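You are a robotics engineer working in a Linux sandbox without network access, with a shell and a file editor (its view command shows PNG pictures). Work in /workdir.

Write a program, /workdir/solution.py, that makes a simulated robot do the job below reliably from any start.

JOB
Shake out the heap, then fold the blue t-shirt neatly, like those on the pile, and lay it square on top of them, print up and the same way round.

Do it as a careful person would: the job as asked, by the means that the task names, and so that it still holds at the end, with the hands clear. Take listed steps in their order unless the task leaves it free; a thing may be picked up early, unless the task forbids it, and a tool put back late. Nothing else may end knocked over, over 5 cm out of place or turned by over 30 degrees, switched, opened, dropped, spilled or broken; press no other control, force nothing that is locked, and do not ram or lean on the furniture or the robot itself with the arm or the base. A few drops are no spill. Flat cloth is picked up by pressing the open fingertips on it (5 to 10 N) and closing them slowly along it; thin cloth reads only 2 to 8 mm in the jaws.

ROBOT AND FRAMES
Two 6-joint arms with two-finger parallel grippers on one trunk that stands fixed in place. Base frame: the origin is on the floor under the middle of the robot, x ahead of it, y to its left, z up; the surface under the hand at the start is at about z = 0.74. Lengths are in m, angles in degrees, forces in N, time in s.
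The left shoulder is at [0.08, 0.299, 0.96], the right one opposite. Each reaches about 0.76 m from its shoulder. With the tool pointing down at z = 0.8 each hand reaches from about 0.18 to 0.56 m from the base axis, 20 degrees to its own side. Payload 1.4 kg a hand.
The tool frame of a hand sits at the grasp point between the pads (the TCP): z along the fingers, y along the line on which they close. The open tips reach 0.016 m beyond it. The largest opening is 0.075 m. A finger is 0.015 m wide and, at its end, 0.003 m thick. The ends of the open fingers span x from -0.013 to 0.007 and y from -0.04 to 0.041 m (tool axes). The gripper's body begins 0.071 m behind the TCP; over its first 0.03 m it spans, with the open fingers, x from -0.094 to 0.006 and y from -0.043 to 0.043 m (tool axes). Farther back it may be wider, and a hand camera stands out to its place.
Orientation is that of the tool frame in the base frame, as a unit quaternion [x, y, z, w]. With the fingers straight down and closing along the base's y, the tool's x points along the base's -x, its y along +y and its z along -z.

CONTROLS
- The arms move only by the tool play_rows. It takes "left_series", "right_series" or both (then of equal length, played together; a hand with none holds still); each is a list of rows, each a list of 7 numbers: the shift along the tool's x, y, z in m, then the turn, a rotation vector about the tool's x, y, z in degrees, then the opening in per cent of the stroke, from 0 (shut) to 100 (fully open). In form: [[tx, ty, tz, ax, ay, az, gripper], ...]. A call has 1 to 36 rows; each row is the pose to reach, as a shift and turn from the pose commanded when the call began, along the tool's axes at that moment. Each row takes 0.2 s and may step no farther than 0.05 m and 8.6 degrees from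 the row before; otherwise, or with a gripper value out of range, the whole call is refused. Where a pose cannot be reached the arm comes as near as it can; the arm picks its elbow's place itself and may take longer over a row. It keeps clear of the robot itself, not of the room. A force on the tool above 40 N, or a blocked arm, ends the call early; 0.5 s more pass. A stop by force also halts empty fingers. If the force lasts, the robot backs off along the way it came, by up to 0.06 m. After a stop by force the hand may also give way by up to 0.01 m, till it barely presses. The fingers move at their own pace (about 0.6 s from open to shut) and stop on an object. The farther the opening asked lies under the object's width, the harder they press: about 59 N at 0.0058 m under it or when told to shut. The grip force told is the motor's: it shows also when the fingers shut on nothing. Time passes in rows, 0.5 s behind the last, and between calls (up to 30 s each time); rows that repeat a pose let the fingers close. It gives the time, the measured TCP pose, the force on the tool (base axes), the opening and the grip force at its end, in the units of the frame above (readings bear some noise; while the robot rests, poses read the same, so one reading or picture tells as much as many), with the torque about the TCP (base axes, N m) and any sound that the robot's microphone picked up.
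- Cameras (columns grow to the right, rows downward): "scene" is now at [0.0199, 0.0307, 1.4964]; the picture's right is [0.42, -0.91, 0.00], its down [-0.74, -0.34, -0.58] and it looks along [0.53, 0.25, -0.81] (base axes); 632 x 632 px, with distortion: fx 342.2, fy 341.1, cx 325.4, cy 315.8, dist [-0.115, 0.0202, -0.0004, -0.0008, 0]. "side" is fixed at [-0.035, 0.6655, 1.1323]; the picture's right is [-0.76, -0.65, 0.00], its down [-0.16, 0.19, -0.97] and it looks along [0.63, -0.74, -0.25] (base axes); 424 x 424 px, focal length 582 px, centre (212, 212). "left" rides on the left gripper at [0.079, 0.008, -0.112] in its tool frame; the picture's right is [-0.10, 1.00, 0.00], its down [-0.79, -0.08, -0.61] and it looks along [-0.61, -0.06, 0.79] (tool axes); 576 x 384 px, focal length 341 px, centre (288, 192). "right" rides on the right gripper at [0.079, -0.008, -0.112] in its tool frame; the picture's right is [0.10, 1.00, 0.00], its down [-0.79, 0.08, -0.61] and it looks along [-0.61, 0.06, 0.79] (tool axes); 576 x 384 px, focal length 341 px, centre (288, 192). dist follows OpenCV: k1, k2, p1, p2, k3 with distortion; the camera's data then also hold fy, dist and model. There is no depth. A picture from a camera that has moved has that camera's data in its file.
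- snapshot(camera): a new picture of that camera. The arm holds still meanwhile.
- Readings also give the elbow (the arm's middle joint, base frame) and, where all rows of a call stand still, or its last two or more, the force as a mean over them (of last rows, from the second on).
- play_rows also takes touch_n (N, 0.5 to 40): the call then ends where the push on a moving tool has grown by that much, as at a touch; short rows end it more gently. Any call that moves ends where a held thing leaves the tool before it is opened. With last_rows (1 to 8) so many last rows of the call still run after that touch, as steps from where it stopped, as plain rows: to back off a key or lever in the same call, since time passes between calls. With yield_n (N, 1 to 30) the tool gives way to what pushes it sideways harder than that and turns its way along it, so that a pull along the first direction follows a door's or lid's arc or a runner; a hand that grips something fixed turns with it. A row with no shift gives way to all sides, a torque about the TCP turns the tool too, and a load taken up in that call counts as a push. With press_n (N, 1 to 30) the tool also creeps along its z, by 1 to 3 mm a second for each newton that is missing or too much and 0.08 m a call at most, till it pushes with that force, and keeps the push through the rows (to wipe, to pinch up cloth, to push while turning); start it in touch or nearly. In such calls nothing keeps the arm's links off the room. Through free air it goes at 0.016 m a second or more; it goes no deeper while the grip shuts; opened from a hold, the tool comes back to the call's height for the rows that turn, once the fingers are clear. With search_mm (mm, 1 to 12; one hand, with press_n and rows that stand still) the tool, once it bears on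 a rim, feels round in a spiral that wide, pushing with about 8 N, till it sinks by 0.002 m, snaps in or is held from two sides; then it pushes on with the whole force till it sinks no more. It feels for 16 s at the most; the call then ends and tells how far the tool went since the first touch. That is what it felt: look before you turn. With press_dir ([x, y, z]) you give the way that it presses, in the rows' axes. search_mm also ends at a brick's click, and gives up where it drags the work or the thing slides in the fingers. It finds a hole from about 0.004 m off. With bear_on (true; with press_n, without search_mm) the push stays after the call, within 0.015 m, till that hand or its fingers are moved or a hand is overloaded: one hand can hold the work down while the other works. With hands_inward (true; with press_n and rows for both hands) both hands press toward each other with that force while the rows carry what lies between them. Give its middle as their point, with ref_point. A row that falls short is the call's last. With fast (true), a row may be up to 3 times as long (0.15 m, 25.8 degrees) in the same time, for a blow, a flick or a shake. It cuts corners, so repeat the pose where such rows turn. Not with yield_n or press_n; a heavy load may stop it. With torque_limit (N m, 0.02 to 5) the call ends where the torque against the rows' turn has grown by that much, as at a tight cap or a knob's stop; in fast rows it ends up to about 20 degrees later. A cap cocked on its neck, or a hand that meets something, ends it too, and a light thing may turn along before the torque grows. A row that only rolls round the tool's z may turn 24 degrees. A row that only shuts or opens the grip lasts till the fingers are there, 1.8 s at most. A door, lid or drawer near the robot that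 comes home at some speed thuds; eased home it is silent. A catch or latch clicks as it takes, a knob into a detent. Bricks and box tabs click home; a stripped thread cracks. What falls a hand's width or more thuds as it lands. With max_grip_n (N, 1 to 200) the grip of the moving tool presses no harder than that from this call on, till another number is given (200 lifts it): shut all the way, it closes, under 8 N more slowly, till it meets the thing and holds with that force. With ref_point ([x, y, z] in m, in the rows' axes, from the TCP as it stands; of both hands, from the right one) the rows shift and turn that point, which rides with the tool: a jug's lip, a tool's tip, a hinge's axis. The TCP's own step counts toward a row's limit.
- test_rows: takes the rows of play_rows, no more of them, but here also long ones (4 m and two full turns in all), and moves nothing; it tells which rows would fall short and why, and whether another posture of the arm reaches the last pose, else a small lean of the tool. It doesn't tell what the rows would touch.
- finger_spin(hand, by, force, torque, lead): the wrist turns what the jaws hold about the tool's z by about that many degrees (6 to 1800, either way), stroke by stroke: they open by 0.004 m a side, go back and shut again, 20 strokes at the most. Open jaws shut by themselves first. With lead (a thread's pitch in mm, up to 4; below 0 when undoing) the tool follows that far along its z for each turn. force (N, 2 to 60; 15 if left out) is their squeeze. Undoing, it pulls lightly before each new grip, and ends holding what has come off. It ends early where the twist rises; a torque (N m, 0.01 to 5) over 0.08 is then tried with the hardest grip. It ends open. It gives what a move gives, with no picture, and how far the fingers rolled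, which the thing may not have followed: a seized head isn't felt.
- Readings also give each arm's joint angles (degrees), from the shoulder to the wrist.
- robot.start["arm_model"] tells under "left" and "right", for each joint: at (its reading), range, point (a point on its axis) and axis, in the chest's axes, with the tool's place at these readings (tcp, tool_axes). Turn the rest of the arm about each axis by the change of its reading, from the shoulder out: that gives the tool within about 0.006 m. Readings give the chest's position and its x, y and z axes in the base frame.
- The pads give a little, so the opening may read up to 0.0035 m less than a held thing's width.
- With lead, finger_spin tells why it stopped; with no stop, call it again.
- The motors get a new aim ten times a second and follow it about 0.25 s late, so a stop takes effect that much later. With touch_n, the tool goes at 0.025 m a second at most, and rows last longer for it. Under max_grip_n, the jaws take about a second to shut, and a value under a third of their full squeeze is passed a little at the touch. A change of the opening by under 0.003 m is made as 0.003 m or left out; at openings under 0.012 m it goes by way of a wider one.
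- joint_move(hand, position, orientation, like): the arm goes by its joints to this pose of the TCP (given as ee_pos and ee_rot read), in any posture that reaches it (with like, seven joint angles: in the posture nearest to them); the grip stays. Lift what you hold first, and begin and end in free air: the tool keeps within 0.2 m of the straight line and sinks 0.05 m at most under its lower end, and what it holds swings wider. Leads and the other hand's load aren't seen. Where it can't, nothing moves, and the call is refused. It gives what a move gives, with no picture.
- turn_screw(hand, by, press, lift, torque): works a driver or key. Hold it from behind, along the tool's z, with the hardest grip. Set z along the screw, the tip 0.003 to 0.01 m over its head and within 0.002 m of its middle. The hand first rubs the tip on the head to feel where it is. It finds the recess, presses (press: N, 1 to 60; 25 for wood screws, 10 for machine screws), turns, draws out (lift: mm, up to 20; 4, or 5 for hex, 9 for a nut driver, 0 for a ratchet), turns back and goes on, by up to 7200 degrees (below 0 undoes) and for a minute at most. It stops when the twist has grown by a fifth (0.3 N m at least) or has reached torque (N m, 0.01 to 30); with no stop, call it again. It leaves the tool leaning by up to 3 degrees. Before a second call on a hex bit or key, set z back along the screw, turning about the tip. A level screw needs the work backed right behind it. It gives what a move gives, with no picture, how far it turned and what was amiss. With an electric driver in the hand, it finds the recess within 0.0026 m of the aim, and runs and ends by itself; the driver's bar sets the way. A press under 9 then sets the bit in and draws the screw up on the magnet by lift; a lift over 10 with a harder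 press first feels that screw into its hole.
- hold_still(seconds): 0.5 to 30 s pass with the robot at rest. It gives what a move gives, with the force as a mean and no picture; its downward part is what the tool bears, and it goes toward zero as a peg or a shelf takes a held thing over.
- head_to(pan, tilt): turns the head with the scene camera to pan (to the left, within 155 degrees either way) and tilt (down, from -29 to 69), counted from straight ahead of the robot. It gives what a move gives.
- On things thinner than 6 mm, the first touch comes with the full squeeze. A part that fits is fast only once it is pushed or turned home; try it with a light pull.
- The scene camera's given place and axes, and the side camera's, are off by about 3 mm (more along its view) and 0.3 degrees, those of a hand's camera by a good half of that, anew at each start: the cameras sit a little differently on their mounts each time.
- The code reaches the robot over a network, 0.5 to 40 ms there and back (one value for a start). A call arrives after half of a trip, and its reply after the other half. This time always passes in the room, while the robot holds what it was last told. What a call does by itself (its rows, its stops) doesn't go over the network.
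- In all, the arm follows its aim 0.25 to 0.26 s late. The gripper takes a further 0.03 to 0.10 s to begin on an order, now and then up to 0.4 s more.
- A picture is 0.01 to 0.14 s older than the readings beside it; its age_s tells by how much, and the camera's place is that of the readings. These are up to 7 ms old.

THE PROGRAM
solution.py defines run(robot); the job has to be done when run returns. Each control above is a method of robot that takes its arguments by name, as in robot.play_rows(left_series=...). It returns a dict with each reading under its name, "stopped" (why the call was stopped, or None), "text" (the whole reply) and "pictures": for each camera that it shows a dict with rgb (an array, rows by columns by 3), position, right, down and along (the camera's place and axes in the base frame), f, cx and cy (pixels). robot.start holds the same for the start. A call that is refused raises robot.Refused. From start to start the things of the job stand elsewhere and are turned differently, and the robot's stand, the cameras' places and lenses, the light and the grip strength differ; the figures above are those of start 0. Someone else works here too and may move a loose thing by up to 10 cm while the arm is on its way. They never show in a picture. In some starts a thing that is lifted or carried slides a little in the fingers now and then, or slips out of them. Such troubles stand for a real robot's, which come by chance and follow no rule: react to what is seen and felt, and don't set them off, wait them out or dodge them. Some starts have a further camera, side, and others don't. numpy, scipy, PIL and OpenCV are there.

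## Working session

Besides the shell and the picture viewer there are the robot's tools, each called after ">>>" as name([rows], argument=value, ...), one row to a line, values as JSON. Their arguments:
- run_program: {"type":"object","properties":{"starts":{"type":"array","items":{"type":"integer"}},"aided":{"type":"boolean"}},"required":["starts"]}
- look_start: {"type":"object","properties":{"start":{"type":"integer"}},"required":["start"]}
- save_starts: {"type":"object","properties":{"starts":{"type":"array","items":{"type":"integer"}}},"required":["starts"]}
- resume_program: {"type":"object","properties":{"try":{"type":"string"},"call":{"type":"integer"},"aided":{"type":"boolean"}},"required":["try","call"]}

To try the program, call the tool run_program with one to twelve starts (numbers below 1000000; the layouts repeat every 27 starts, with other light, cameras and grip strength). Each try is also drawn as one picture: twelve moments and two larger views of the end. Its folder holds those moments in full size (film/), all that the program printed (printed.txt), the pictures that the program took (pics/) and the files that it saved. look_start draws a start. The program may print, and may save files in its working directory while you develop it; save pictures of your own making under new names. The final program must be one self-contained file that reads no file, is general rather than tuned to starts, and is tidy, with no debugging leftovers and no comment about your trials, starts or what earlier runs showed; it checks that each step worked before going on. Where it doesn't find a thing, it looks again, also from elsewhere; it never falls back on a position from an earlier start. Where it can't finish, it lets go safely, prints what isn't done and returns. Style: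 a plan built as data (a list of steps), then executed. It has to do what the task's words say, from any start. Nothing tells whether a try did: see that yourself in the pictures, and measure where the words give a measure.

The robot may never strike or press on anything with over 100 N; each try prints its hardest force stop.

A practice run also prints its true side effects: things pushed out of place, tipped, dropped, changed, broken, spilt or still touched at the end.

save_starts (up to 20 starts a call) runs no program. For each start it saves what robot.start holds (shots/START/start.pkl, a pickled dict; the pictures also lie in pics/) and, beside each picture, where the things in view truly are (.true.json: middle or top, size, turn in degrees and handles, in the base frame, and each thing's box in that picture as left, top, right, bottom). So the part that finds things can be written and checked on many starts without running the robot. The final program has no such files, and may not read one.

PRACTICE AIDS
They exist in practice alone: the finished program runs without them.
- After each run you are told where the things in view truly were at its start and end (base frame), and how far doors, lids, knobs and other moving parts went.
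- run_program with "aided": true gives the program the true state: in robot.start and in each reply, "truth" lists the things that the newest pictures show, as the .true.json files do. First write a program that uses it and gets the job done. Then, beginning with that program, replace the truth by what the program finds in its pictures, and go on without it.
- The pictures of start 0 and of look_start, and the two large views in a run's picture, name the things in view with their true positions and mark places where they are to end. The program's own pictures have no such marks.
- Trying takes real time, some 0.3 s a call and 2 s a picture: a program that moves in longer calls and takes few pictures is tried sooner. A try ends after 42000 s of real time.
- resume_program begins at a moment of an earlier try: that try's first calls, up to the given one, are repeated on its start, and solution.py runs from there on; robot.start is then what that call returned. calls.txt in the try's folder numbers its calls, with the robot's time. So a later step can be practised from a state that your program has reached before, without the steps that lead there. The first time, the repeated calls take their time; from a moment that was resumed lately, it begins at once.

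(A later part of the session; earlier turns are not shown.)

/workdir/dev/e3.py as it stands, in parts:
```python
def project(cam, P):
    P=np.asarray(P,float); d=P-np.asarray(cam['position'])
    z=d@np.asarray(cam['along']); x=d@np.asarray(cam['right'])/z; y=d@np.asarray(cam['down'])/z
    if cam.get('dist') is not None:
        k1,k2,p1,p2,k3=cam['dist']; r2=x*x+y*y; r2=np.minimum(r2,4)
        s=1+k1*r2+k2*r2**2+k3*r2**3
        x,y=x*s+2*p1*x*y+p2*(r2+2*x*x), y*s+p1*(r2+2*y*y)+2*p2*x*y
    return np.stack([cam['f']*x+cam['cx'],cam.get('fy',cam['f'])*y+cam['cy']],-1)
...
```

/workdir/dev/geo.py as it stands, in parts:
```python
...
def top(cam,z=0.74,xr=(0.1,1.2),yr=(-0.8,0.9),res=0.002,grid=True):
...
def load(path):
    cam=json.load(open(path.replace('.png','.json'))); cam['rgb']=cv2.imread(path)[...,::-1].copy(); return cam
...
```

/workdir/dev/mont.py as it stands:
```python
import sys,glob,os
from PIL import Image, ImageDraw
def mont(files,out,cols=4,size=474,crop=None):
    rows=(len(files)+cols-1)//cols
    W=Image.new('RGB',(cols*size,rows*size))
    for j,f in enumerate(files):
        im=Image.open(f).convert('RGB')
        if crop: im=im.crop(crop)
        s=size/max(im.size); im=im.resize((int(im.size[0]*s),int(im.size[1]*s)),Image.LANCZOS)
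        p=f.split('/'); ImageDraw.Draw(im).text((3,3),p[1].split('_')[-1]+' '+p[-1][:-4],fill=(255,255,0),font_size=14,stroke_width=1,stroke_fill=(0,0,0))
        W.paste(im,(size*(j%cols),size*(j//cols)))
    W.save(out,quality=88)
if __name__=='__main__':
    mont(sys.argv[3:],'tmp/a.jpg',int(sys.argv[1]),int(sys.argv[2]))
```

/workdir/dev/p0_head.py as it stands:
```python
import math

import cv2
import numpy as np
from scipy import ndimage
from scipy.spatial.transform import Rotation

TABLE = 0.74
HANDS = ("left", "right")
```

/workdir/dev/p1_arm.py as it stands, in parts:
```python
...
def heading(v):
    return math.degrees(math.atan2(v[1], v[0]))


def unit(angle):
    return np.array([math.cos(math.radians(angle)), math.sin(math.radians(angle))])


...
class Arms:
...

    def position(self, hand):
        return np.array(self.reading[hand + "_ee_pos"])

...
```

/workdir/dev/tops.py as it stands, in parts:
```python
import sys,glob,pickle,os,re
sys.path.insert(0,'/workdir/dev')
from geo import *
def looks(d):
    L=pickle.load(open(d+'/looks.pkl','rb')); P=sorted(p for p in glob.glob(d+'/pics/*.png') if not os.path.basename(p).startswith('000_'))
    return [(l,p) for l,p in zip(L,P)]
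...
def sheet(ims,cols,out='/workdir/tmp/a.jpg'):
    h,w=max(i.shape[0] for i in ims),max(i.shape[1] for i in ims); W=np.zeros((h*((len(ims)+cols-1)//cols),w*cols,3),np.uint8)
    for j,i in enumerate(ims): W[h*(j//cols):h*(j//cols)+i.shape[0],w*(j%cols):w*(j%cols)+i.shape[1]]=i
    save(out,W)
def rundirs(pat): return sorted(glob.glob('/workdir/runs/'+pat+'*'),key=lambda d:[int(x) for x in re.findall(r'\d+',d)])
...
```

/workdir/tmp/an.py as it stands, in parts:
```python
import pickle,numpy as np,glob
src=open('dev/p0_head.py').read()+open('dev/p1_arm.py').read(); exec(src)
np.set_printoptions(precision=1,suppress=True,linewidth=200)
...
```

>>> run_program(starts=[8,13,15,23,25,1001,1002,1004,1005,1010,1015,1017], aided=true)

```text
start 8: the program ran to its end; ended at 6 s after 7 calls; force stops 0; side effects: none; picture: runs/009_start8/film.png
truly, at the start (base frame, m): blue t-shirt middle [0.383, 0.284, 0.777], its own corners (two of the hem, then the upper outer ends) [[0.423, 0.341, 0.742], [0.412, 0.288, 0.742], [0.312, 0.199, 0.741], [0.348, 0.339, 0.745]], the middle of its top edge [0.354, 0.265, 0.797], 17% lying open
truly, at the end (base frame, m): blue t-shirt middle [0.383, 0.284, 0.777], its own corners (two of the hem, then the upper outer ends) [[0.423, 0.341, 0.742], [0.412, 0.288, 0.742], [0.312, 0.199, 0.741], [0.348, 0.339, 0.745]], the middle of its top edge [0.354, 0.265, 0.797], 17% lying open

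start 13: the program ran to its end; ended at 6 s after 7 calls; force stops 0; side effects: none; picture: runs/009_start13/film.png
truly, at the start (base frame, m): blue t-shirt middle [0.383, 0.284, 0.777], its own corners (two of the hem, then the upper outer ends) [[0.423, 0.341, 0.742], [0.412, 0.288, 0.742], [0.312, 0.199, 0.741], [0.348, 0.339, 0.745]], the middle of its top edge [0.355, 0.265, 0.797], 17% lying open
truly, at the end (base frame, m): blue t-shirt middle [0.383, 0.284, 0.777], its own corners (two of the hem, then the upper outer ends) [[0.423, 0.341, 0.742], [0.412, 0.288, 0.742], [0.312, 0.199, 0.741], [0.348, 0.339, 0.745]], the middle of its top edge [0.355, 0.265, 0.797], 17% lying open

start 15: the program ran to its end; ended at 6 s after 7 calls; force stops 0; side effects: none; picture: runs/009_start15/film.png
truly, at the start (base frame, m): blue t-shirt middle [0.383, 0.284, 0.777], its own corners (two of the hem, then the upper outer ends) [[0.423, 0.341, 0.742], [0.412, 0.288, 0.742], [0.312, 0.199, 0.741], [0.348, 0.339, 0.745]], the middle of its top edge [0.355, 0.265, 0.797], 17% lying open; folded blue t-shirt middle [0.723, -0.145, 0.762], turned -34.0 degrees; shirt board middle [0.724, -0.151, 0.746], turned -33.0 degrees; folded blue t-shirt middle [0.73, -0.143, 0.783], turned -31.0 degrees
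truly, at the end (base frame, m): blue t-shirt middle [0.383, 0.284, 0.777], its own corners (two of the hem, then the upper outer ends) [[0.423, 0.341, 0.742], [0.412, 0.288, 0.742], [0.312, 0.199, 0.741], [0.348, 0.339, 0.745]], the middle of its top edge [0.355, 0.265, 0.797], 17% lying open

start 23: the program ran to its end; ended at 6 s after 7 calls; force stops 0; side effects: none; picture: runs/009_start23/film.png
truly, at the start (base frame, m): blue t-shirt middle [0.383, 0.284, 0.777], its own corners (two of the hem, then the upper outer ends) [[0.423, 0.341, 0.742], [0.412, 0.288, 0.742], [0.312, 0.199, 0.741], [0.348, 0.339, 0.745]], the middle of its top edge [0.355, 0.265, 0.797], 17% lying open; shirt board middle [0.714, -0.097, 0.746], turned -54.0 degrees; folded blue t-shirt middle [0.715, -0.09, 0.762], turned -56.0 degrees; folded blue t-shirt middle [0.723, -0.091, 0.783], turned -53.0 degrees
truly, at the end (base frame, m): blue t-shirt middle [0.383, 0.284, 0.777], its own corners (two of the hem, then the upper outer ends) [[0.423, 0.341, 0.742], [0.412, 0.288, 0.742], [0.312, 0.199, 0.741], [0.348, 0.339, 0.745]], the middle of its top edge [0.355, 0.265, 0.797], 17% lying open

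start 25: the program ran to its end; ended at 6 s after 7 calls; force stops 0; side effects: none; picture: runs/009_start25/film.png
truly, at the start (base frame, m): blue t-shirt middle [0.383, 0.284, 0.777], its own corners (two of the hem, then the upper outer ends) [[0.423, 0.341, 0.742], [0.412, 0.288, 0.742], [0.312, 0.199, 0.741], [0.348, 0.339, 0.745]], the middle of its top edge [0.355, 0.265, 0.797], 17% lying open
truly, at the end (base frame, m): blue t-shirt middle [0.383, 0.284, 0.777], its own corners (two of the hem, then the upper outer ends) [[0.423, 0.341, 0.742], [0.412, 0.288, 0.742], [0.312, 0.199, 0.741], [0.348, 0.339, 0.745]], the middle of its top edge [0.355, 0.265, 0.797], 17% lying open

start 1001: the program ran to its end; ended at 6 s after 7 calls; force stops 0; side effects: none; picture: runs/009_start1001/film.png
truly, at the start (base frame, m): blue t-shirt middle [0.448, 0.26, 0.777], its own corners (two of the hem, then the upper outer ends) [[0.38, 0.248, 0.742], [0.425, 0.277, 0.742], [0.559, 0.27, 0.741], [0.434, 0.197, 0.745]], the middle of its top edge [0.482, 0.253, 0.797], 16% lying open; folded blue t-shirt middle [0.433, -0.323, 0.783], turned -113.0 degrees; folded blue t-shirt middle [0.429, -0.316, 0.762], turned -116.0 degrees; shirt board middle [0.423, -0.318, 0.746], turned -114.0 degrees
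truly, at the end (base frame, m): blue t-shirt middle [0.448, 0.26, 0.777], its own corners (two of the hem, then the upper outer ends) [[0.38, 0.248, 0.742], [0.425, 0.277, 0.742], [0.559, 0.27, 0.741], [0.434, 0.197, 0.745]], the middle of its top edge [0.482, 0.253, 0.797], 16% lying open; folded blue t-shirt middle [0.433, -0.323, 0.783], turned -113.0 degrees; folded blue t-shirt middle [0.429, -0.316, 0.762], turned -116.0 degrees; shirt board middle [0.423, -0.318, 0.746], turned -114.0 degrees

start 1002: the program ran to its end; ended at 6 s after 7 calls; force stops 0; side effects: none; picture: runs/009_start1002/film.png
truly, at the start (base frame, m): blue t-shirt middle [0.498, 0.26, 0.777], its own corners (two of the hem, then the upper outer ends) [[0.43, 0.248, 0.742], [0.475, 0.278, 0.742], [0.609, 0.27, 0.741], [0.484, 0.197, 0.745]], the middle of its top edge [0.532, 0.253, 0.797], 16% lying open; folded blue t-shirt middle [0.489, -0.269, 0.783], turned -79.0 degrees; folded blue t-shirt middle [0.482, -0.264, 0.762], turned -81.0 degrees; shirt board middle [0.478, -0.269, 0.746], turned -80.0 degrees
truly, at the end (base frame, m): blue t-shirt middle [0.498, 0.26, 0.777], its own corners (two of the hem, then the upper outer ends) [[0.43, 0.248, 0.742], [0.475, 0.278, 0.742], [0.609, 0.27, 0.741], [0.484, 0.197, 0.745]], the middle of its top edge [0.532, 0.253, 0.797], 16% lying open

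start 1004: the program ran to its end; ended at 6 s after 7 calls; force stops 0; side effects: none; picture: runs/009_start1004/film.png
truly, at the start (base frame, m): blue t-shirt middle [0.47, 0.261, 0.775], its own corners (two of the hem, then the upper outer ends) [[0.475, 0.341, 0.742], [0.493, 0.266, 0.741], [0.372, 0.244, 0.741], [0.543, 0.322, 0.743]], the middle of its top edge [0.417, 0.17, 0.741], 17% lying open; folded blue t-shirt middle [0.4, -0.281, 0.783], turned -92.0 degrees; folded blue t-shirt middle [0.394, -0.275, 0.762], turned -94.0 degrees; shirt board middle [0.389, -0.279, 0.746], turned -93.0 degrees
truly, at the end (base frame, m): blue t-shirt middle [0.47, 0.261, 0.775], its own corners (two of the hem, then the upper outer ends) [[0.475, 0.341, 0.742], [0.493, 0.266, 0.741], [0.372, 0.244, 0.741], [0.543, 0.322, 0.743]], the middle of its top edge [0.417, 0.17, 0.741], 17% lying open; folded blue t-shirt middle [0.4, -0.281, 0.783], turned -92.0 degrees; folded blue t-shirt middle [0.394, -0.275, 0.762], turned -94.0 degrees; shirt board middle [0.389, -0.279, 0.746], turned -93.0 degrees

start 1005: the program ran to its end; ended at 6 s after 7 calls; force stops 0; side effects: none; picture: runs/009_start1005/film.png
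truly, at the start (base frame, m): blue t-shirt middle [0.47, 0.261, 0.775], its own corners (two of the hem, then the upper outer ends) [[0.475, 0.341, 0.742], [0.493, 0.266, 0.741], [0.372, 0.244, 0.741], [0.543, 0.322, 0.743]], the middle of its top edge [0.417, 0.17, 0.741], 17% lying open; folded blue t-shirt middle [0.441, -0.328, 0.783], turned -109.0 degrees; folded blue t-shirt middle [0.437, -0.321, 0.762], turned -111.0 degrees; shirt board middle [0.431, -0.323, 0.746], turned -110.0 degrees
truly, at the end (base frame, m): blue t-shirt middle [0.47, 0.261, 0.775], its own corners (two of the hem, then the upper outer ends) [[0.475, 0.341, 0.742], [0.493, 0.266, 0.741], [0.372, 0.244, 0.741], [0.543, 0.322, 0.743]], the middle of its top edge [0.417, 0.17, 0.741], 17% lying open; folded blue t-shirt middle [0.441, -0.328, 0.783], turned -109.0 degrees; folded blue t-shirt middle [0.437, -0.321, 0.762], turned -111.0 degrees; shirt board middle [0.431, -0.323, 0.746], turned -110.0 degrees

start 1010: the program ran to its end; ended at 6 s after 7 calls; force stops 0; side effects: none; picture: runs/009_start1010/film.png
truly, at the start (base frame, m): blue t-shirt middle [0.448, 0.31, 0.777], its own corners (two of the hem, then the upper outer ends) [[0.38, 0.298, 0.742], [0.425, 0.327, 0.742], [0.559, 0.32, 0.741], [0.434, 0.247, 0.745]], the middle of its top edge [0.482, 0.303, 0.797], 16% lying open; folded blue t-shirt middle [0.439, -0.29, 0.783], turned -81.0 degrees; folded blue t-shirt middle [0.433, -0.285, 0.762], turned -84.0 degrees; shirt board middle [0.429, -0.29, 0.746], turned -83.0 degrees
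truly, at the end (base frame, m): blue t-shirt middle [0.448, 0.31, 0.777], its own corners (two of the hem, then the upper outer ends) [[0.38, 0.298, 0.742], [0.425, 0.327, 0.742], [0.559, 0.32, 0.741], [0.434, 0.247, 0.745]], the middle of its top edge [0.482, 0.303, 0.797], 16% lying open; folded blue t-shirt middle [0.439, -0.29, 0.783], turned -81.0 degrees; folded blue t-shirt middle [0.433, -0.285, 0.762], turned -84.0 degrees; shirt board middle [0.429, -0.29, 0.746], turned -83.0 degrees

start 1015: the program ran to its end; ended at 6 s after 7 calls; force stops 0; side effects: none; picture: runs/009_start1015/film.png
truly, at the start (base frame, m): blue t-shirt middle [0.498, 0.26, 0.777], its own corners (two of the hem, then the upper outer ends) [[0.43, 0.248, 0.742], [0.475, 0.277, 0.742], [0.609, 0.27, 0.741], [0.484, 0.197, 0.745]], the middle of its top edge [0.532, 0.253, 0.797], 16% lying open; folded blue t-shirt middle [0.498, -0.261, 0.783], turned -64.0 degrees; folded blue t-shirt middle [0.49, -0.259, 0.762], turned -66.0 degrees; shirt board middle [0.488, -0.264, 0.746], turned -65.0 degrees
truly, at the end (base frame, m): blue t-shirt middle [0.498, 0.26, 0.777], its own corners (two of the hem, then the upper outer ends) [[0.43, 0.248, 0.742], [0.475, 0.277, 0.742], [0.609, 0.27, 0.741], [0.484, 0.197, 0.745]], the middle of its top edge [0.532, 0.253, 0.797], 16% lying open

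start 1017: the program ran to its end; ended at 6 s after 7 calls; force stops 0; side effects: none; picture: runs/009_start1017/film.png
truly, at the start (base frame, m): blue t-shirt middle [0.47, 0.311, 0.775], its own corners (two of the hem, then the upper outer ends) [[0.475, 0.391, 0.742], [0.493, 0.316, 0.741], [0.372, 0.294, 0.741], [0.543, 0.372, 0.743]], the middle of its top edge [0.417, 0.22, 0.741], 17% lying open; folded blue t-shirt middle [0.397, -0.284, 0.783], turned -90.0 degrees; folded blue t-shirt middle [0.391, -0.279, 0.762], turned -93.0 degrees; shirt board middle [0.387, -0.283, 0.746], turned -91.0 degrees
truly, at the end (base frame, m): blue t-shirt middle [0.47, 0.311, 0.775], its own corners (two of the hem, then the upper outer ends) [[0.475, 0.391, 0.742], [0.493, 0.316, 0.741], [0.372, 0.294, 0.741], [0.543, 0.372, 0.743]], the middle of its top edge [0.417, 0.22, 0.741], 17% lying open; folded blue t-shirt middle [0.397, -0.284, 0.783], turned -90.0 degrees; folded blue t-shirt middle [0.391, -0.279, 0.762], turned -93.0 degrees; shirt board middle [0.387, -0.283, 0.746], turned -91.0 degrees
```

```bash
cd /workdir; cat runs/009_start8/log.txt | cut -c1-200 | tail -8; ls runs/009_start8/pics; cat > tmp/v.py <<'E'
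import sys; sys.path.insert(0,'/workdir/dev')
from tops import *
ims=[]
for d in rundirs('009'):
    P=sorted(p for p in glob.glob(d+'/pics/*scene.png'))
    im=top(load(P[-2]) ,xr=(0.0,1.2),yr=(-0.75,0.85),res=0.0034,grid=True); cv2.putText(im,d.split('start')[-1],(200,30),0,0.6,(255,255,0),2); ims.append(im)
sheet(ims,4)
E
python3 tmp/v.py
```

```text
      l cmd=[ 0.17  0.55  0.98 60.    5.  ] err=[-3.1 -6.4 -0.7] F=[-2.5 -3.4 -1.8] w=0.0749
      r cmd=[  0.17  -0.55   0.98 -60.     5.  ] err=[-1.7  6.3 -3. ] F=[-2.   0.8 -2.4] w=0.0749
3.6 []
  #3 LOOK pan15 [[0.423, 0.341, 0.742], [0.412, 0.288, 0.742], [0.312, 0.199, 0.741], [0.348, 0.339, 0.745]] neck [0.354, 0.265, 0.797] open 0.17 top 0.859
4.9 []
  #5 LOOK pan-5 [[0.423, 0.341, 0.742], [0.412, 0.288, 0.742], [0.312, 0.199, 0.741], [0.348, 0.339, 0.745]] neck [0.354, 0.265, 0.797] open 0.17 top 0.859
6.2 []
  #7 LOOK pan-28 [[0.423, 0.341, 0.742], [0.412, 0.288, 0.742], [0.312, 0.199, 0.741], [0.348, 0.339, 0.745]] neck [0.354, 0.265, 0.797] open 0.17 top 0.859
000_left.json
000_left.png
000_right.json
000_right.png
000_scene.json
000_scene.png
000_side.json
000_side.png
003_scene.json
003_scene.png
005_scene.json
005_scene.png
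007_scene.json
007_scene.png
```

View /workdir/tmp/a.jpg

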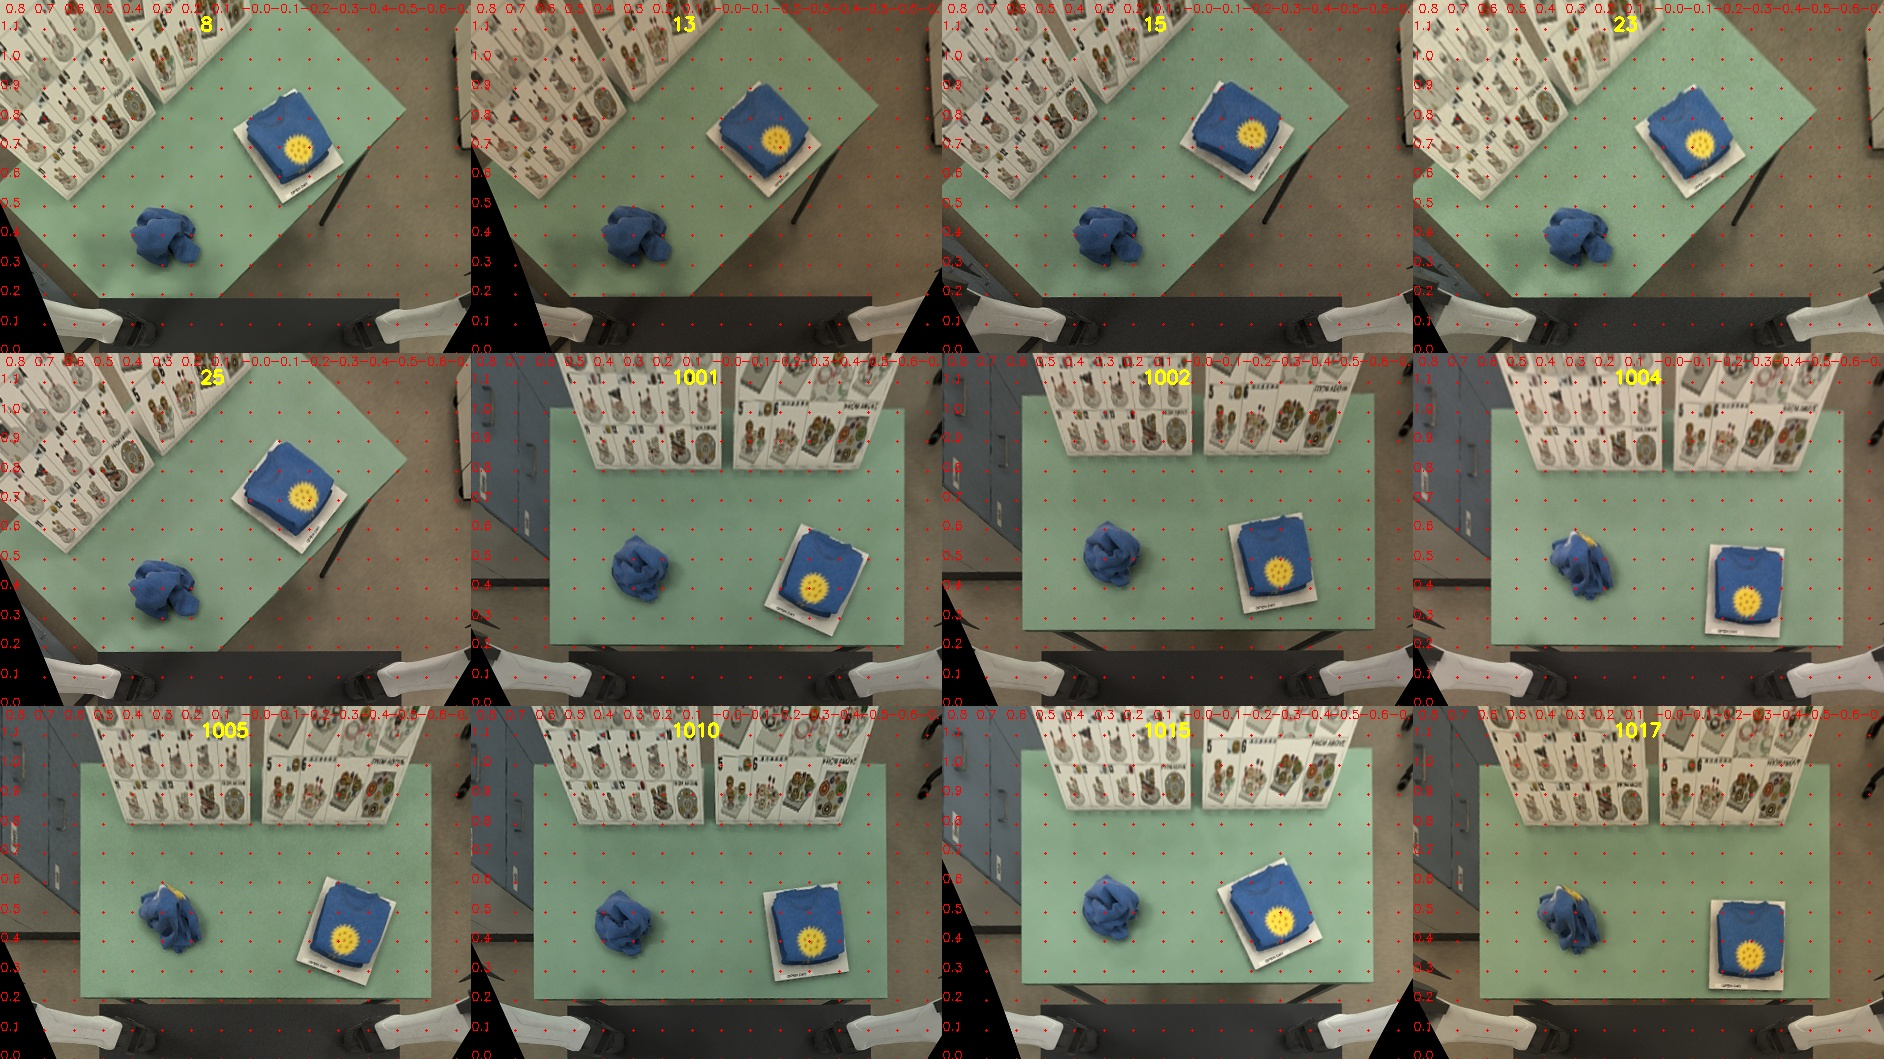

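```bash
cd /workdir; cat > tmp/v.py <<'E'
import sys; sys.path.insert(0,'/workdir/dev')
from tops import *
np.set_printoptions(precision=2,suppress=True)
ims=[]
for d in rundirs('009'):
    P=sorted(p for p in glob.glob(d+'/pics/*scene.png')); cam=load(P[-2]); L=pickle.load(open(d+'/looks.pkl','rb'))[1]
    t=[t for t in L['truth'] if t['name'].startswith('folded')]; t=max(t,key=lambda t:t['centre'][2]); c=np.array(t['centre'])
    im=top(cam,z=0.793,xr=(c[0]-0.2,c[0]+0.2),yr=(c[1]-0.2,c[1]+0.2),res=0.0008,grid=False)
    a=np.radians(t['yaw']+90); u=np.array([np.cos(a),np.sin(a)]); n=np.array([-u[1],u[0]])
    Q=[c[:2]+i*0.122*u+j*0.1075*n for i,j in ((1,1),(1,-1),(-1,-1),(-1,1))]
    cv2.polylines(im,[np.array([[(c[1]+0.2-q[1])/0.0008,(c[0]+0.2-q[0])/0.0008] for q in Q]).round().astype(np.int32)],True,(255,0,0),1)
    ims.append(im)
    def col(p):
        uv=project(cam,p).round().astype(int); return cam['rgb'][uv[1]-3:uv[1]+4,uv[0]-3:uv[0]+4].reshape(-1,3).mean(0)
    print(d[9+9:],round(cam['f']),t['size'],'table',col([0.5,0.08,0.74]),'blue',col([*(c[:2]+0.05*u),0.793]),'sun',col([*(c[:2]-0.043*u),0.793]),'board',col([*(c[:2]-0.15*u-0.05*n),0.752]))
sheet([ims[i] for i in (0,3,5,7,10,11)],3)
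E
python3 tmp/v.py; python3 -c "
import pickle; L=pickle.load(open('/workdir/runs/009_start1001/looks.pkl','rb'))[1]
for t in L['truth']: print(t)"
```

```text
{'name': 'blue t-shirt', 'centre': [0.448, 0.26, 0.777], 'corners': [[0.449, 0.162, 0.806], [0.573, 0.282, 0.75], [0.446, 0.367, 0.743], [0.349, 0.24, 0.754]], 'top_z': 0.859, 'own_corners': [[0.38, 0.248, 0.742], [0.425, 0.277, 0.742], [0.559, 0.27, 0.741], [0.434, 0.197, 0.745]], 'lies_open': 0.16, 'neck': [0.482, 0.253, 0.797]}
{'name': 'folded blue t-shirt', 'centre': [0.433, -0.323, 0.783], 'size': [0.215, 0.244, 0.021], 'yaw': -113.0, 'tilt': 0, 'foot_top_z': [0.773, 0.793]}
{'name': 'folded blue t-shirt', 'centre': [0.429, -0.316, 0.762], 'size': [0.215, 0.244, 0.021], 'yaw': -116.0, 'tilt': 0, 'foot_top_z': [0.752, 0.773]}
{'name': 'shirt board', 'centre': [0.423, -0.318, 0.746], 'size': [0.25, 0.3, 0.012], 'yaw': -114.0, 'tilt': 0, 'foot_top_z': [0.74, 0.752]}Traceback (most recent call last):
  File "/workdir/tmp/v.py", line 7, in <module>
    t=[t for t in L['truth'] if t['name'].startswith('folded')]; t=max(t,key=lambda t:t['centre'][2]); c=np.array(t['centre'])
                                                                   ~~~^^^^^^^^^^^^^^^^^^^^^^^^^^^^^^^
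ValueError: max() iterable argument is empty
```

View /workdir/tmp/a.jpg

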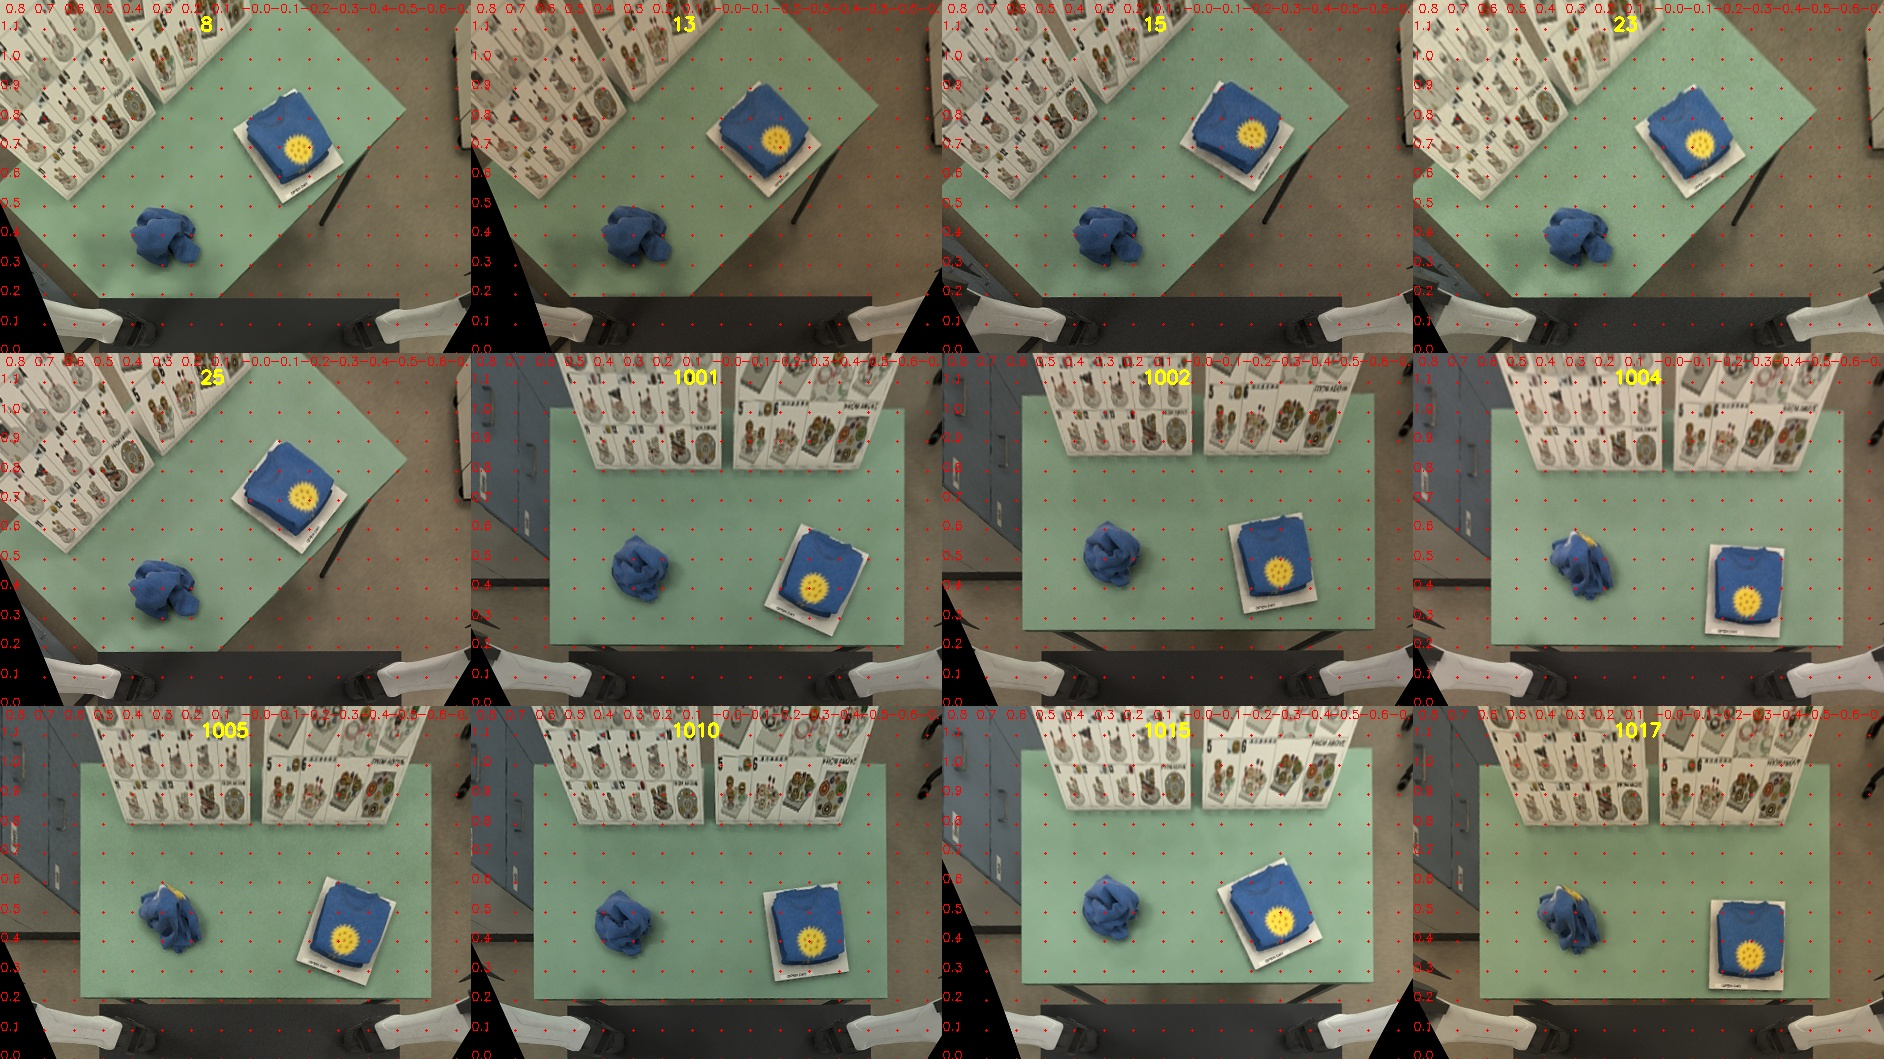

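```bash
cd /workdir; sed -i "s/t=max(t,key=lambda t:t\['centre'\]\[2\]); c=/\n    if not t: continue\n    t=max(t,key=lambda t:t['centre'][2]); c=/" tmp/v.py; sed -i "s/for i in (0,3,5,7,10,11)/for i in (0,1,2,4,7,8)/" tmp/v.py; python3 tmp/v.py
```

```text
start1001 307 [0.215, 0.244, 0.021] table [114.71 140.08 114.67] blue [ 51.94  77.51 114.9 ] sun [207.27 174.49  56.24] board [165.12 160.31 145.04]
start1004 300 [0.215, 0.244, 0.021] table [138.33 157.22 129.47] blue [ 57.76  83.39 123.49] sun [228.12 186.63  67.37] board [189.63 174.76 157.59]
start1005 332 [0.215, 0.244, 0.021] table [124.49 151.55 122.  ] blue [ 54.86  82.92 119.71] sun [218.37 185.98  62.37] board [182.18 176.78 157.29]
start1010 327 [0.215, 0.244, 0.021] table [113.35 141.73 115.33] blue [ 49.04  75.53 111.1 ] sun [197.12 170.08  55.47] board [165.33 164.92 149.88]
start1017 302 [0.215, 0.244, 0.021] table [127.92 146.06 108.45] blue [ 55.24  79.14 108.  ] sun [222.96 177.8   54.45] board [181.04 165.55 137.45]Traceback (most recent call last):
  File "/workdir/tmp/v.py", line 18, in <module>
    sheet([ims[i] for i in (0,1,2,4,7,8)],3)
           ~~~^^^
IndexError: list index out of range
```

View /workdir/tmp/a.jpg

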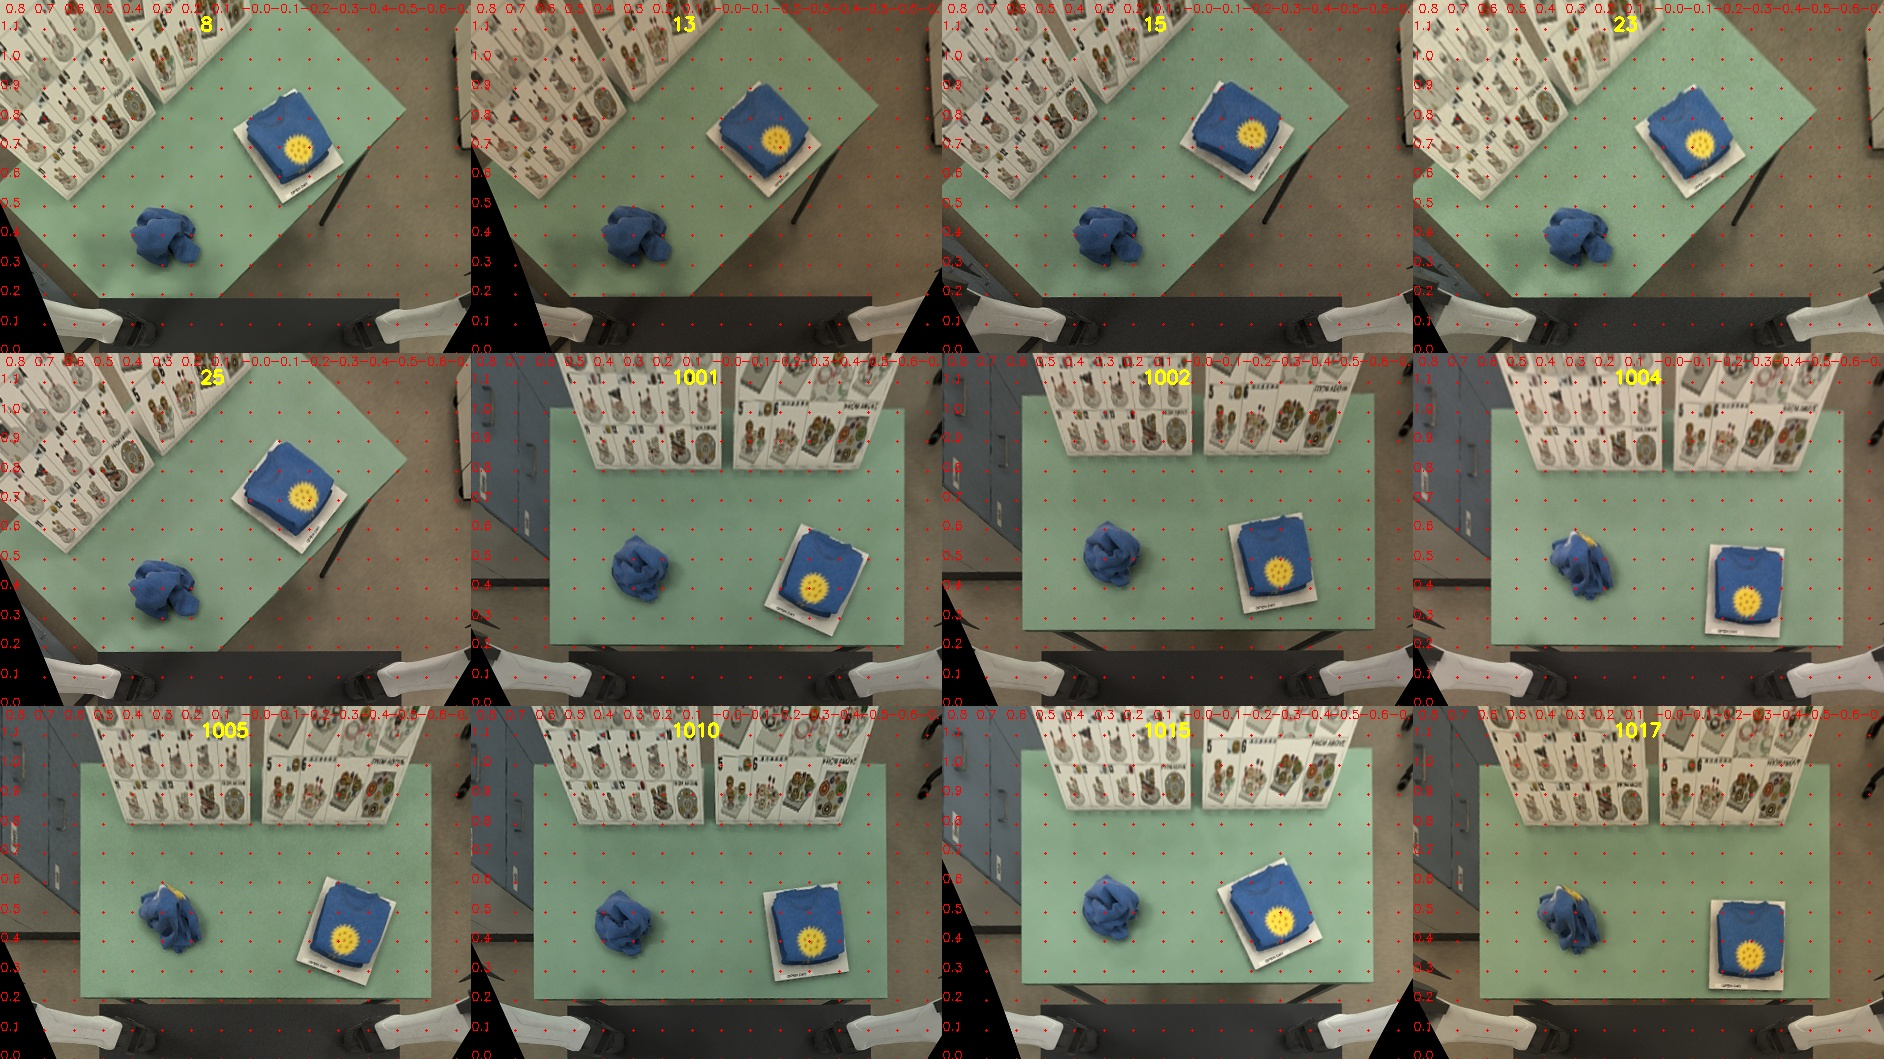

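```bash
cd /workdir; sed -i "s/sheet(\[ims\[i\] for i in .*/sheet(ims[:3],3)/" tmp/v.py; python3 tmp/v.py >/dev/null && echo ok
```

```text
ok
```

View /workdir/tmp/a.jpg

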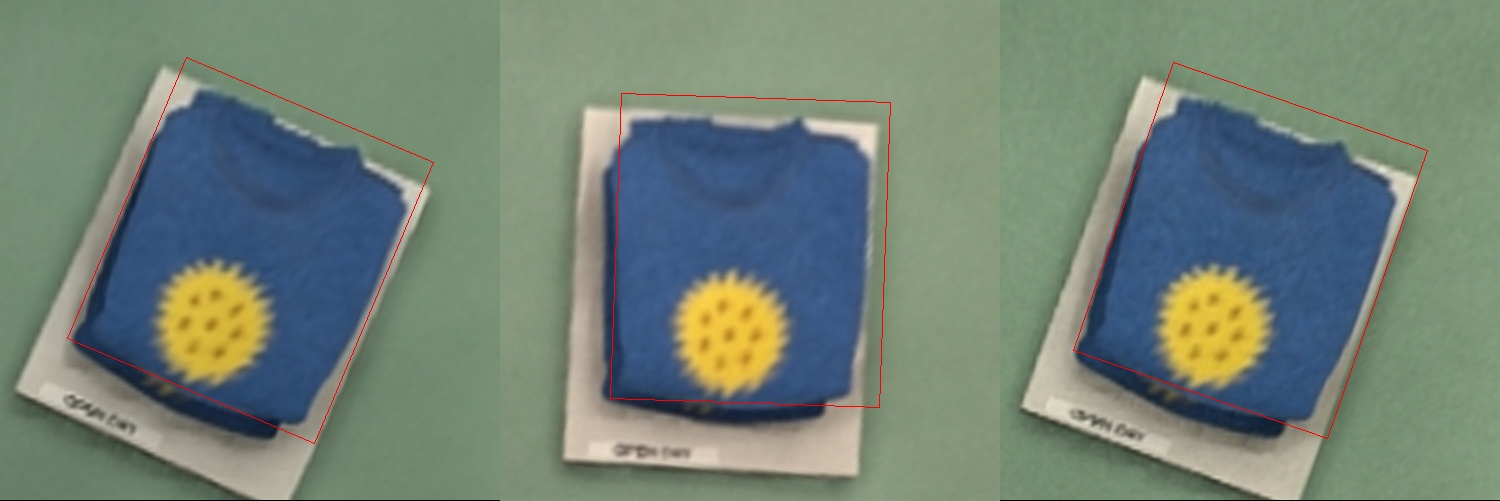

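```bash
cd /workdir; cat > dev/p2_see.py <<'E'


# ---------------------------------------------------------------- seeing

CELL, CORNER, CELLS = 0.002, np.array([0.1, -0.7]), (500, 750)
GRID = CORNER + CELL * np.stack(np.indices(CELLS), axis=-1)


def project(camera, points):
    """Pixel columns and rows of points in the base frame."""
    ray = np.asarray(points, float) - camera["position"]
    depth = np.maximum(ray @ camera["along"], 1e-3)
    x, y = ray @ camera["right"] / depth, ray @ camera["down"] / depth
    k1, k2, p1, p2, k3 = camera.get("dist", np.zeros(5))
    r2 = np.minimum(x * x + y * y, 4.0)
    scale = 1 + r2 * (k1 + r2 * (k2 + r2 * k3))
    x, y = x * scale + 2 * p1 * x * y + p2 * (r2 + 2 * x * x), y * scale + p1 * (r2 + 2 * y * y) + 2 * p2 * x * y
    return np.stack([camera["f"] * x + camera["cx"], camera.get("fy", camera["f"]) * y + camera["cy"]], axis=-1)


def colours_at(camera, points):
    """Masks of blue cloth, yellow print, white and green table top over a sheet of points."""
    pixels = project(camera, points).astype(np.float32)
    picture = cv2.GaussianBlur(np.ascontiguousarray(camera["rgb"]).astype(np.float32), (0, 0), 0.6)
    r, g, b = np.moveaxis(cv2.remap(picture, pixels[..., 0], pixels[..., 1], cv2.INTER_LINEAR), -1, 0)
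    green = (g > 1.06 * r) & (g > 1.06 * b) & (g > 35)
    return {"blue": (b > 1.04 * g) & (b > 1.28 * r) & (b > 22),
            "yellow": (r > 1.9 * b) & (g > 1.55 * b) & (r > 1.02 * g) & (r > 80),
            "white": ~green & (np.minimum(np.minimum(r, g), b) > 95),
            "green": green}


def from_above(camera, z):
    return colours_at(camera, np.dstack([GRID, np.full(CELLS, z)]))


def disc(radius):
    size = 2 * round(radius / CELL) + 1
    return cv2.getStructuringElement(cv2.MORPH_ELLIPSE, (size, size))


def morph(mask, operation, radius):
    return cv2.morphologyEx(mask.astype(np.uint8), operation, disc(radius)) > 0


def area(mask):
    return mask.sum() * CELL**2


def patches(mask, least=0.002):
    """The connected parts of a mask with at least this area, largest first, their holes filled."""
    labels, count = ndimage.label(mask)
    sizes = np.bincount(labels.ravel(), minlength=count + 1)[1:] * CELL**2
    return [ndimage.binary_fill_holes(labels == k + 1) for k in np.argsort(-sizes) if sizes[k] >= least]


def hull(mask):
    filled = np.zeros(CELLS, np.uint8)
    cv2.fillConvexPoly(filled, cv2.convexHull(cv2.findNonZero(mask.astype(np.uint8))), 1)
    return filled > 0


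def to_base(origin, angle, points):
    """Points given along and to the left of a heading, in the base frame."""
    return origin + np.asarray(points) @ np.array([unit(angle), unit(angle + 90)])


def to_local(origin, angle, points):
    return (np.asarray(points) - origin) @ np.array([unit(angle), unit(angle + 90)]).T


class Shape:
    """A region of the table as seen from above."""

    def __init__(self, mask):
        self.mask, self.points, self.area = mask, GRID[mask], area(mask)
        inside, outside = (cv2.distanceTransform(m.astype(np.uint8), cv2.DIST_L2, 5) for m in (mask, ~mask))
        self.field = CELL * np.where(mask, inside - 0.5, 0.5 - outside)
        contours = cv2.findContours(mask.astype(np.uint8), cv2.RETR_EXTERNAL, cv2.CHAIN_APPROX_NONE)[0]
        self.outline = CORNER + CELL * max(contours, key=len)[:, 0, ::-1]

    def depth(self, points):
        """How far inside the region points lie; below zero outside."""
        cells = (np.asarray(points) - CORNER) / CELL
        return ndimage.map_coordinates(self.field, cells.reshape(-1, 2).T, order=1, mode="nearest").reshape(cells.shape[:-1])

    def tip_at(self, point, radius=0.03):
        """A place to pinch, just inside the outline at a point."""
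        return self.points[np.linalg.norm(self.points - point, axis=1) < radius].mean(axis=0)

    def tip_toward(self, angle):
        return self.tip_at(self.points[np.argmax(self.points @ unit(angle))])

    def box(self, near_angle):
        """Middle, heading and size of the rectangle that fits best, turned about like near_angle."""
        angles = near_angle + np.arange(-45, 45, 0.5)
        spans = [np.percentile(to_local(0, angle, self.outline), [4, 96], axis=0) for angle in angles]
        gaps = [np.abs(to_local(0, angle, self.outline)[:, None] - span).min(axis=(1, 2)).clip(max=0.01).mean()
                for angle, span in zip(angles, spans)]
        best = int(np.argmin(gaps))
        return to_base(0, angles[best], spans[best].mean(axis=0)), angles[best], spans[best][1] - spans[best][0] + CELL
E
cat > tmp/v.py <<'E'
import sys; sys.path.insert(0,'/workdir/dev')
from tops import *
import geo
exec(open('dev/p0_head.py').read()+open('dev/p1_arm.py').read()+open('dev/p2_see.py').read())
np.set_printoptions(precision=1,suppress=True)
def truth_pile(k):
    import json
    for s in [k%27]:
        for f in glob.glob(f'shots/{s}/pics/*.true.json'):
            T=json.load(open(f)); T=T if isinstance(T,list) else T.get('things',T)
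            t=[t for t in T if t['name'].startswith('folded') and t['centre'][2]>0.775]
            if t: return t[0]
for d in rundirs('009'):
    k=int(d.split('start')[-1]); t=truth_pile(k)
    if t is None: print(k,'none'); continue
    for p in sorted(glob.glob(d+'/pics/*scene.png'))[2:]:
        cam=load(p); cam={a:(np.array(b) if isinstance(b,list) else b) for a,b in cam.items()}
        C=from_above(cam,0.772); c=np.array(t['centre'][:2]); a=t['yaw']+90
        S=min((Shape(m) for m in patches(C['blue']|C['yellow'],0.02)),key=lambda s:np.linalg.norm(s.points.mean(0)-c))
        sun=GRID[from_above(cam,0.787)['yellow']&S.mask]; sun=np.median(sun,axis=0)
        m,ang,size=S.box(heading(S.points.mean(0)-sun))
        print(k,'head %.0f'%a,'box',to_local(c,a,m)*1000,'%.1f'%(ang-a),size*1000,'centroid',to_local(c,a,S.points.mean(0))*1000,'sun',to_local(c,a,sun)*1000)
E
python3 tmp/v.py
```

```text
8 none
13 none
15 head 59 box [ 0.6 -7.1] -1.0 [241.8 233.9] centroid [ 2.  -7.3] sun [-57.5   0.5]
15 head 59 box [-1.3 -7.6] -1.3 [241.6 233.6] centroid [ 0.1 -7.6] sun [-59.2  -0.6]
23 head 37 box [-1.8  2.3] -1.0 [245.2 219. ] centroid [10.3  3.8] sun [-81.3  40. ]
23 head 37 box [-1.1 -0.8] -2.1 [245.1 220.1] centroid [11.3 -0. ] sun [-84.9  35.2]
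25 none
1001 head -23 box [-2.4 -3.2] 0.4 [254.8 214.9] centroid [-1.3 -1.3] sun [-62.    5.2]
1001 head -23 box [-2.5 -2.1] 0.5 [254.6 213.9] centroid [-1.5 -0.1] sun [-62.    5.2]
1002 head 11 box [-0.7 -4.3] 1.6 [248.6 222. ] centroid [ 0.1 -2.3] sun [-59.3   4.4]
1002 head 11 box [-1.3 -4.3] 1.5 [248.5 220.7] centroid [ 0.1 -2.3] sun [-59.3   4.4]
1004 head -2 box [-5.3  3. ] 1.6 [247.7 216.3] centroid [-5.   4.6] sun [-64.4  11.8]
1004 head -2 box [-3.6  4.7] -0.7 [244.7 215.7] centroid [-1.8  5.2] sun [-62.5  11.8]
1005 head -19 box [-5.5  0.1] 0.6 [251.6 213. ] centroid [-4.6  1.6] sun [-64.9   7.3]
1005 head -19 box [-4.8  0.4] 0.3 [250.9 212.2] centroid [-2.9  1.9] sun [-63.    7.9]
1010 head 9 box [-4.1  2.5] 1.0 [249.8 223. ] centroid [-3.2  4.2] sun [-63.1  11. ]
1010 head 9 box [-1.4  3.7] 0.2 [249.3 221.2] centroid [-0.4  5. ] sun [-61.1  10.7]
1015 head 26 box [-0.7  1.5] -0.4 [244.4 225.5] centroid [0.5 1.3] sun [-58.7   7.5]
1015 head 26 box [-0.4  0.8] 0.6 [245.3 223.8] centroid [0.5 1.4] sun [-58.7   7.5]
1017 head 0 box [-7.  0.] -0.1 [241.9 214.1] centroid [-5.2  0.6] sun [-65.   8.]
1017 head 0 box [nan nan] nan [nan nan] centroid [6.4 0.8] sun [nan nan]
numpy/_core/fromnumeric.py:3860: RuntimeWarning: Mean of empty slice.
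  return _methods._mean(a, axis=axis, dtype=dtype,
numpy/_core/_methods.py:136: RuntimeWarning: invalid value encountered in divide
  ret = um.true_divide(
```

```bash
cd /workdir; cat > tmp/v2.py <<'E'
import sys; sys.path.insert(0,'/workdir/dev')
from tops import *
for f in ['runs/009_start23/pics/005_scene.png','runs/009_start1017/pics/007_scene.png','runs/009_start1017/pics/005_scene.png','runs/009_start8/pics/005_scene.png']:
    im=load(f)['rgb'].astype(float); m=(im[...,0]>150)&(im[...,0]>1.6*im[...,2])&(im[...,1]>1.4*im[...,2])
    n,l,st,_=cv2.connectedComponentsWithStats(m.astype(np.uint8))
    for k in np.argsort(-st[1:,4])[:2]+1: print(f,st[k],np.percentile(im[l==k],[10,50,90],axis=0).tolist())
E
python3 tmp/v2.py; cat runs/009_start1017/pics/007_scene.json | head -c 900; python3 dev/mont.py 3 632 runs/009_start23/pics/005_scene.png runs/009_start1017/pics/007_scene.png runs/009_start8/pics/005_scene.png
```

```text
runs/009_start23/pics/005_scene.png [330 267  27  20 415] [[203.4, 179.0, 60.400000000000006], [240.0, 209.0, 83.0], [251.0, 221.0, 108.0]]
runs/009_start23/pics/005_scene.png [616   0   7   8  31] [[162.0, 131.0, 40.0], [176.0, 140.0, 49.0], [183.0, 146.0, 69.0]]
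runs/009_start1017/pics/007_scene.png [334 351  33  30 737] [[183.60000000000002, 150.0, 43.0], [226.0, 181.0, 57.0], [239.0, 192.0, 85.0]]
runs/009_start1017/pics/007_scene.png [114 390  22   7  98] [[156.0, 134.0, 44.7], [184.0, 154.5, 70.0], [208.0, 173.3, 95.3]]
runs/009_start1017/pics/005_scene.png [403 354  33  33 794] [[182.0, 148.0, 42.0], [223.0, 179.0, 57.0], [236.0, 190.0, 84.70000000000005]]
runs/009_start1017/pics/005_scene.png [ 54   3  37  14 349] [[157.0, 117.0, 29.0], [169.0, 125.0, 35.0], [205.0, 168.2, 103.0]]
runs/009_start8/pics/005_scene.png [344 264  32  23 568] [[197.7, 172.0, 56.7], [235.0, 204.0, 74.0], [244.0, 212.0, 101.0]]
runs/009_start8/pics/005_scene.png [587 166   3   5   9] [[152.0, 134.6, 69.8], [161.0, 145.0, 93.0], [167.2, 150.4, 99.8]]
{"position": [0.0202, -0.0353, 1.4994], "right": [-0.4707, -0.8823, 0.0], "down": [-0.696, 0.3713, -0.6146], "along": [0.5422, -0.2893, -0.7889], "f": 301.5, "cx": 325.4, "cy": 315.8, "fy": 300.5, "dist": [-0.115, 0.0202, -0.0004, -0.0008, 0], "model": "radial", "age_s": 0.033}
```

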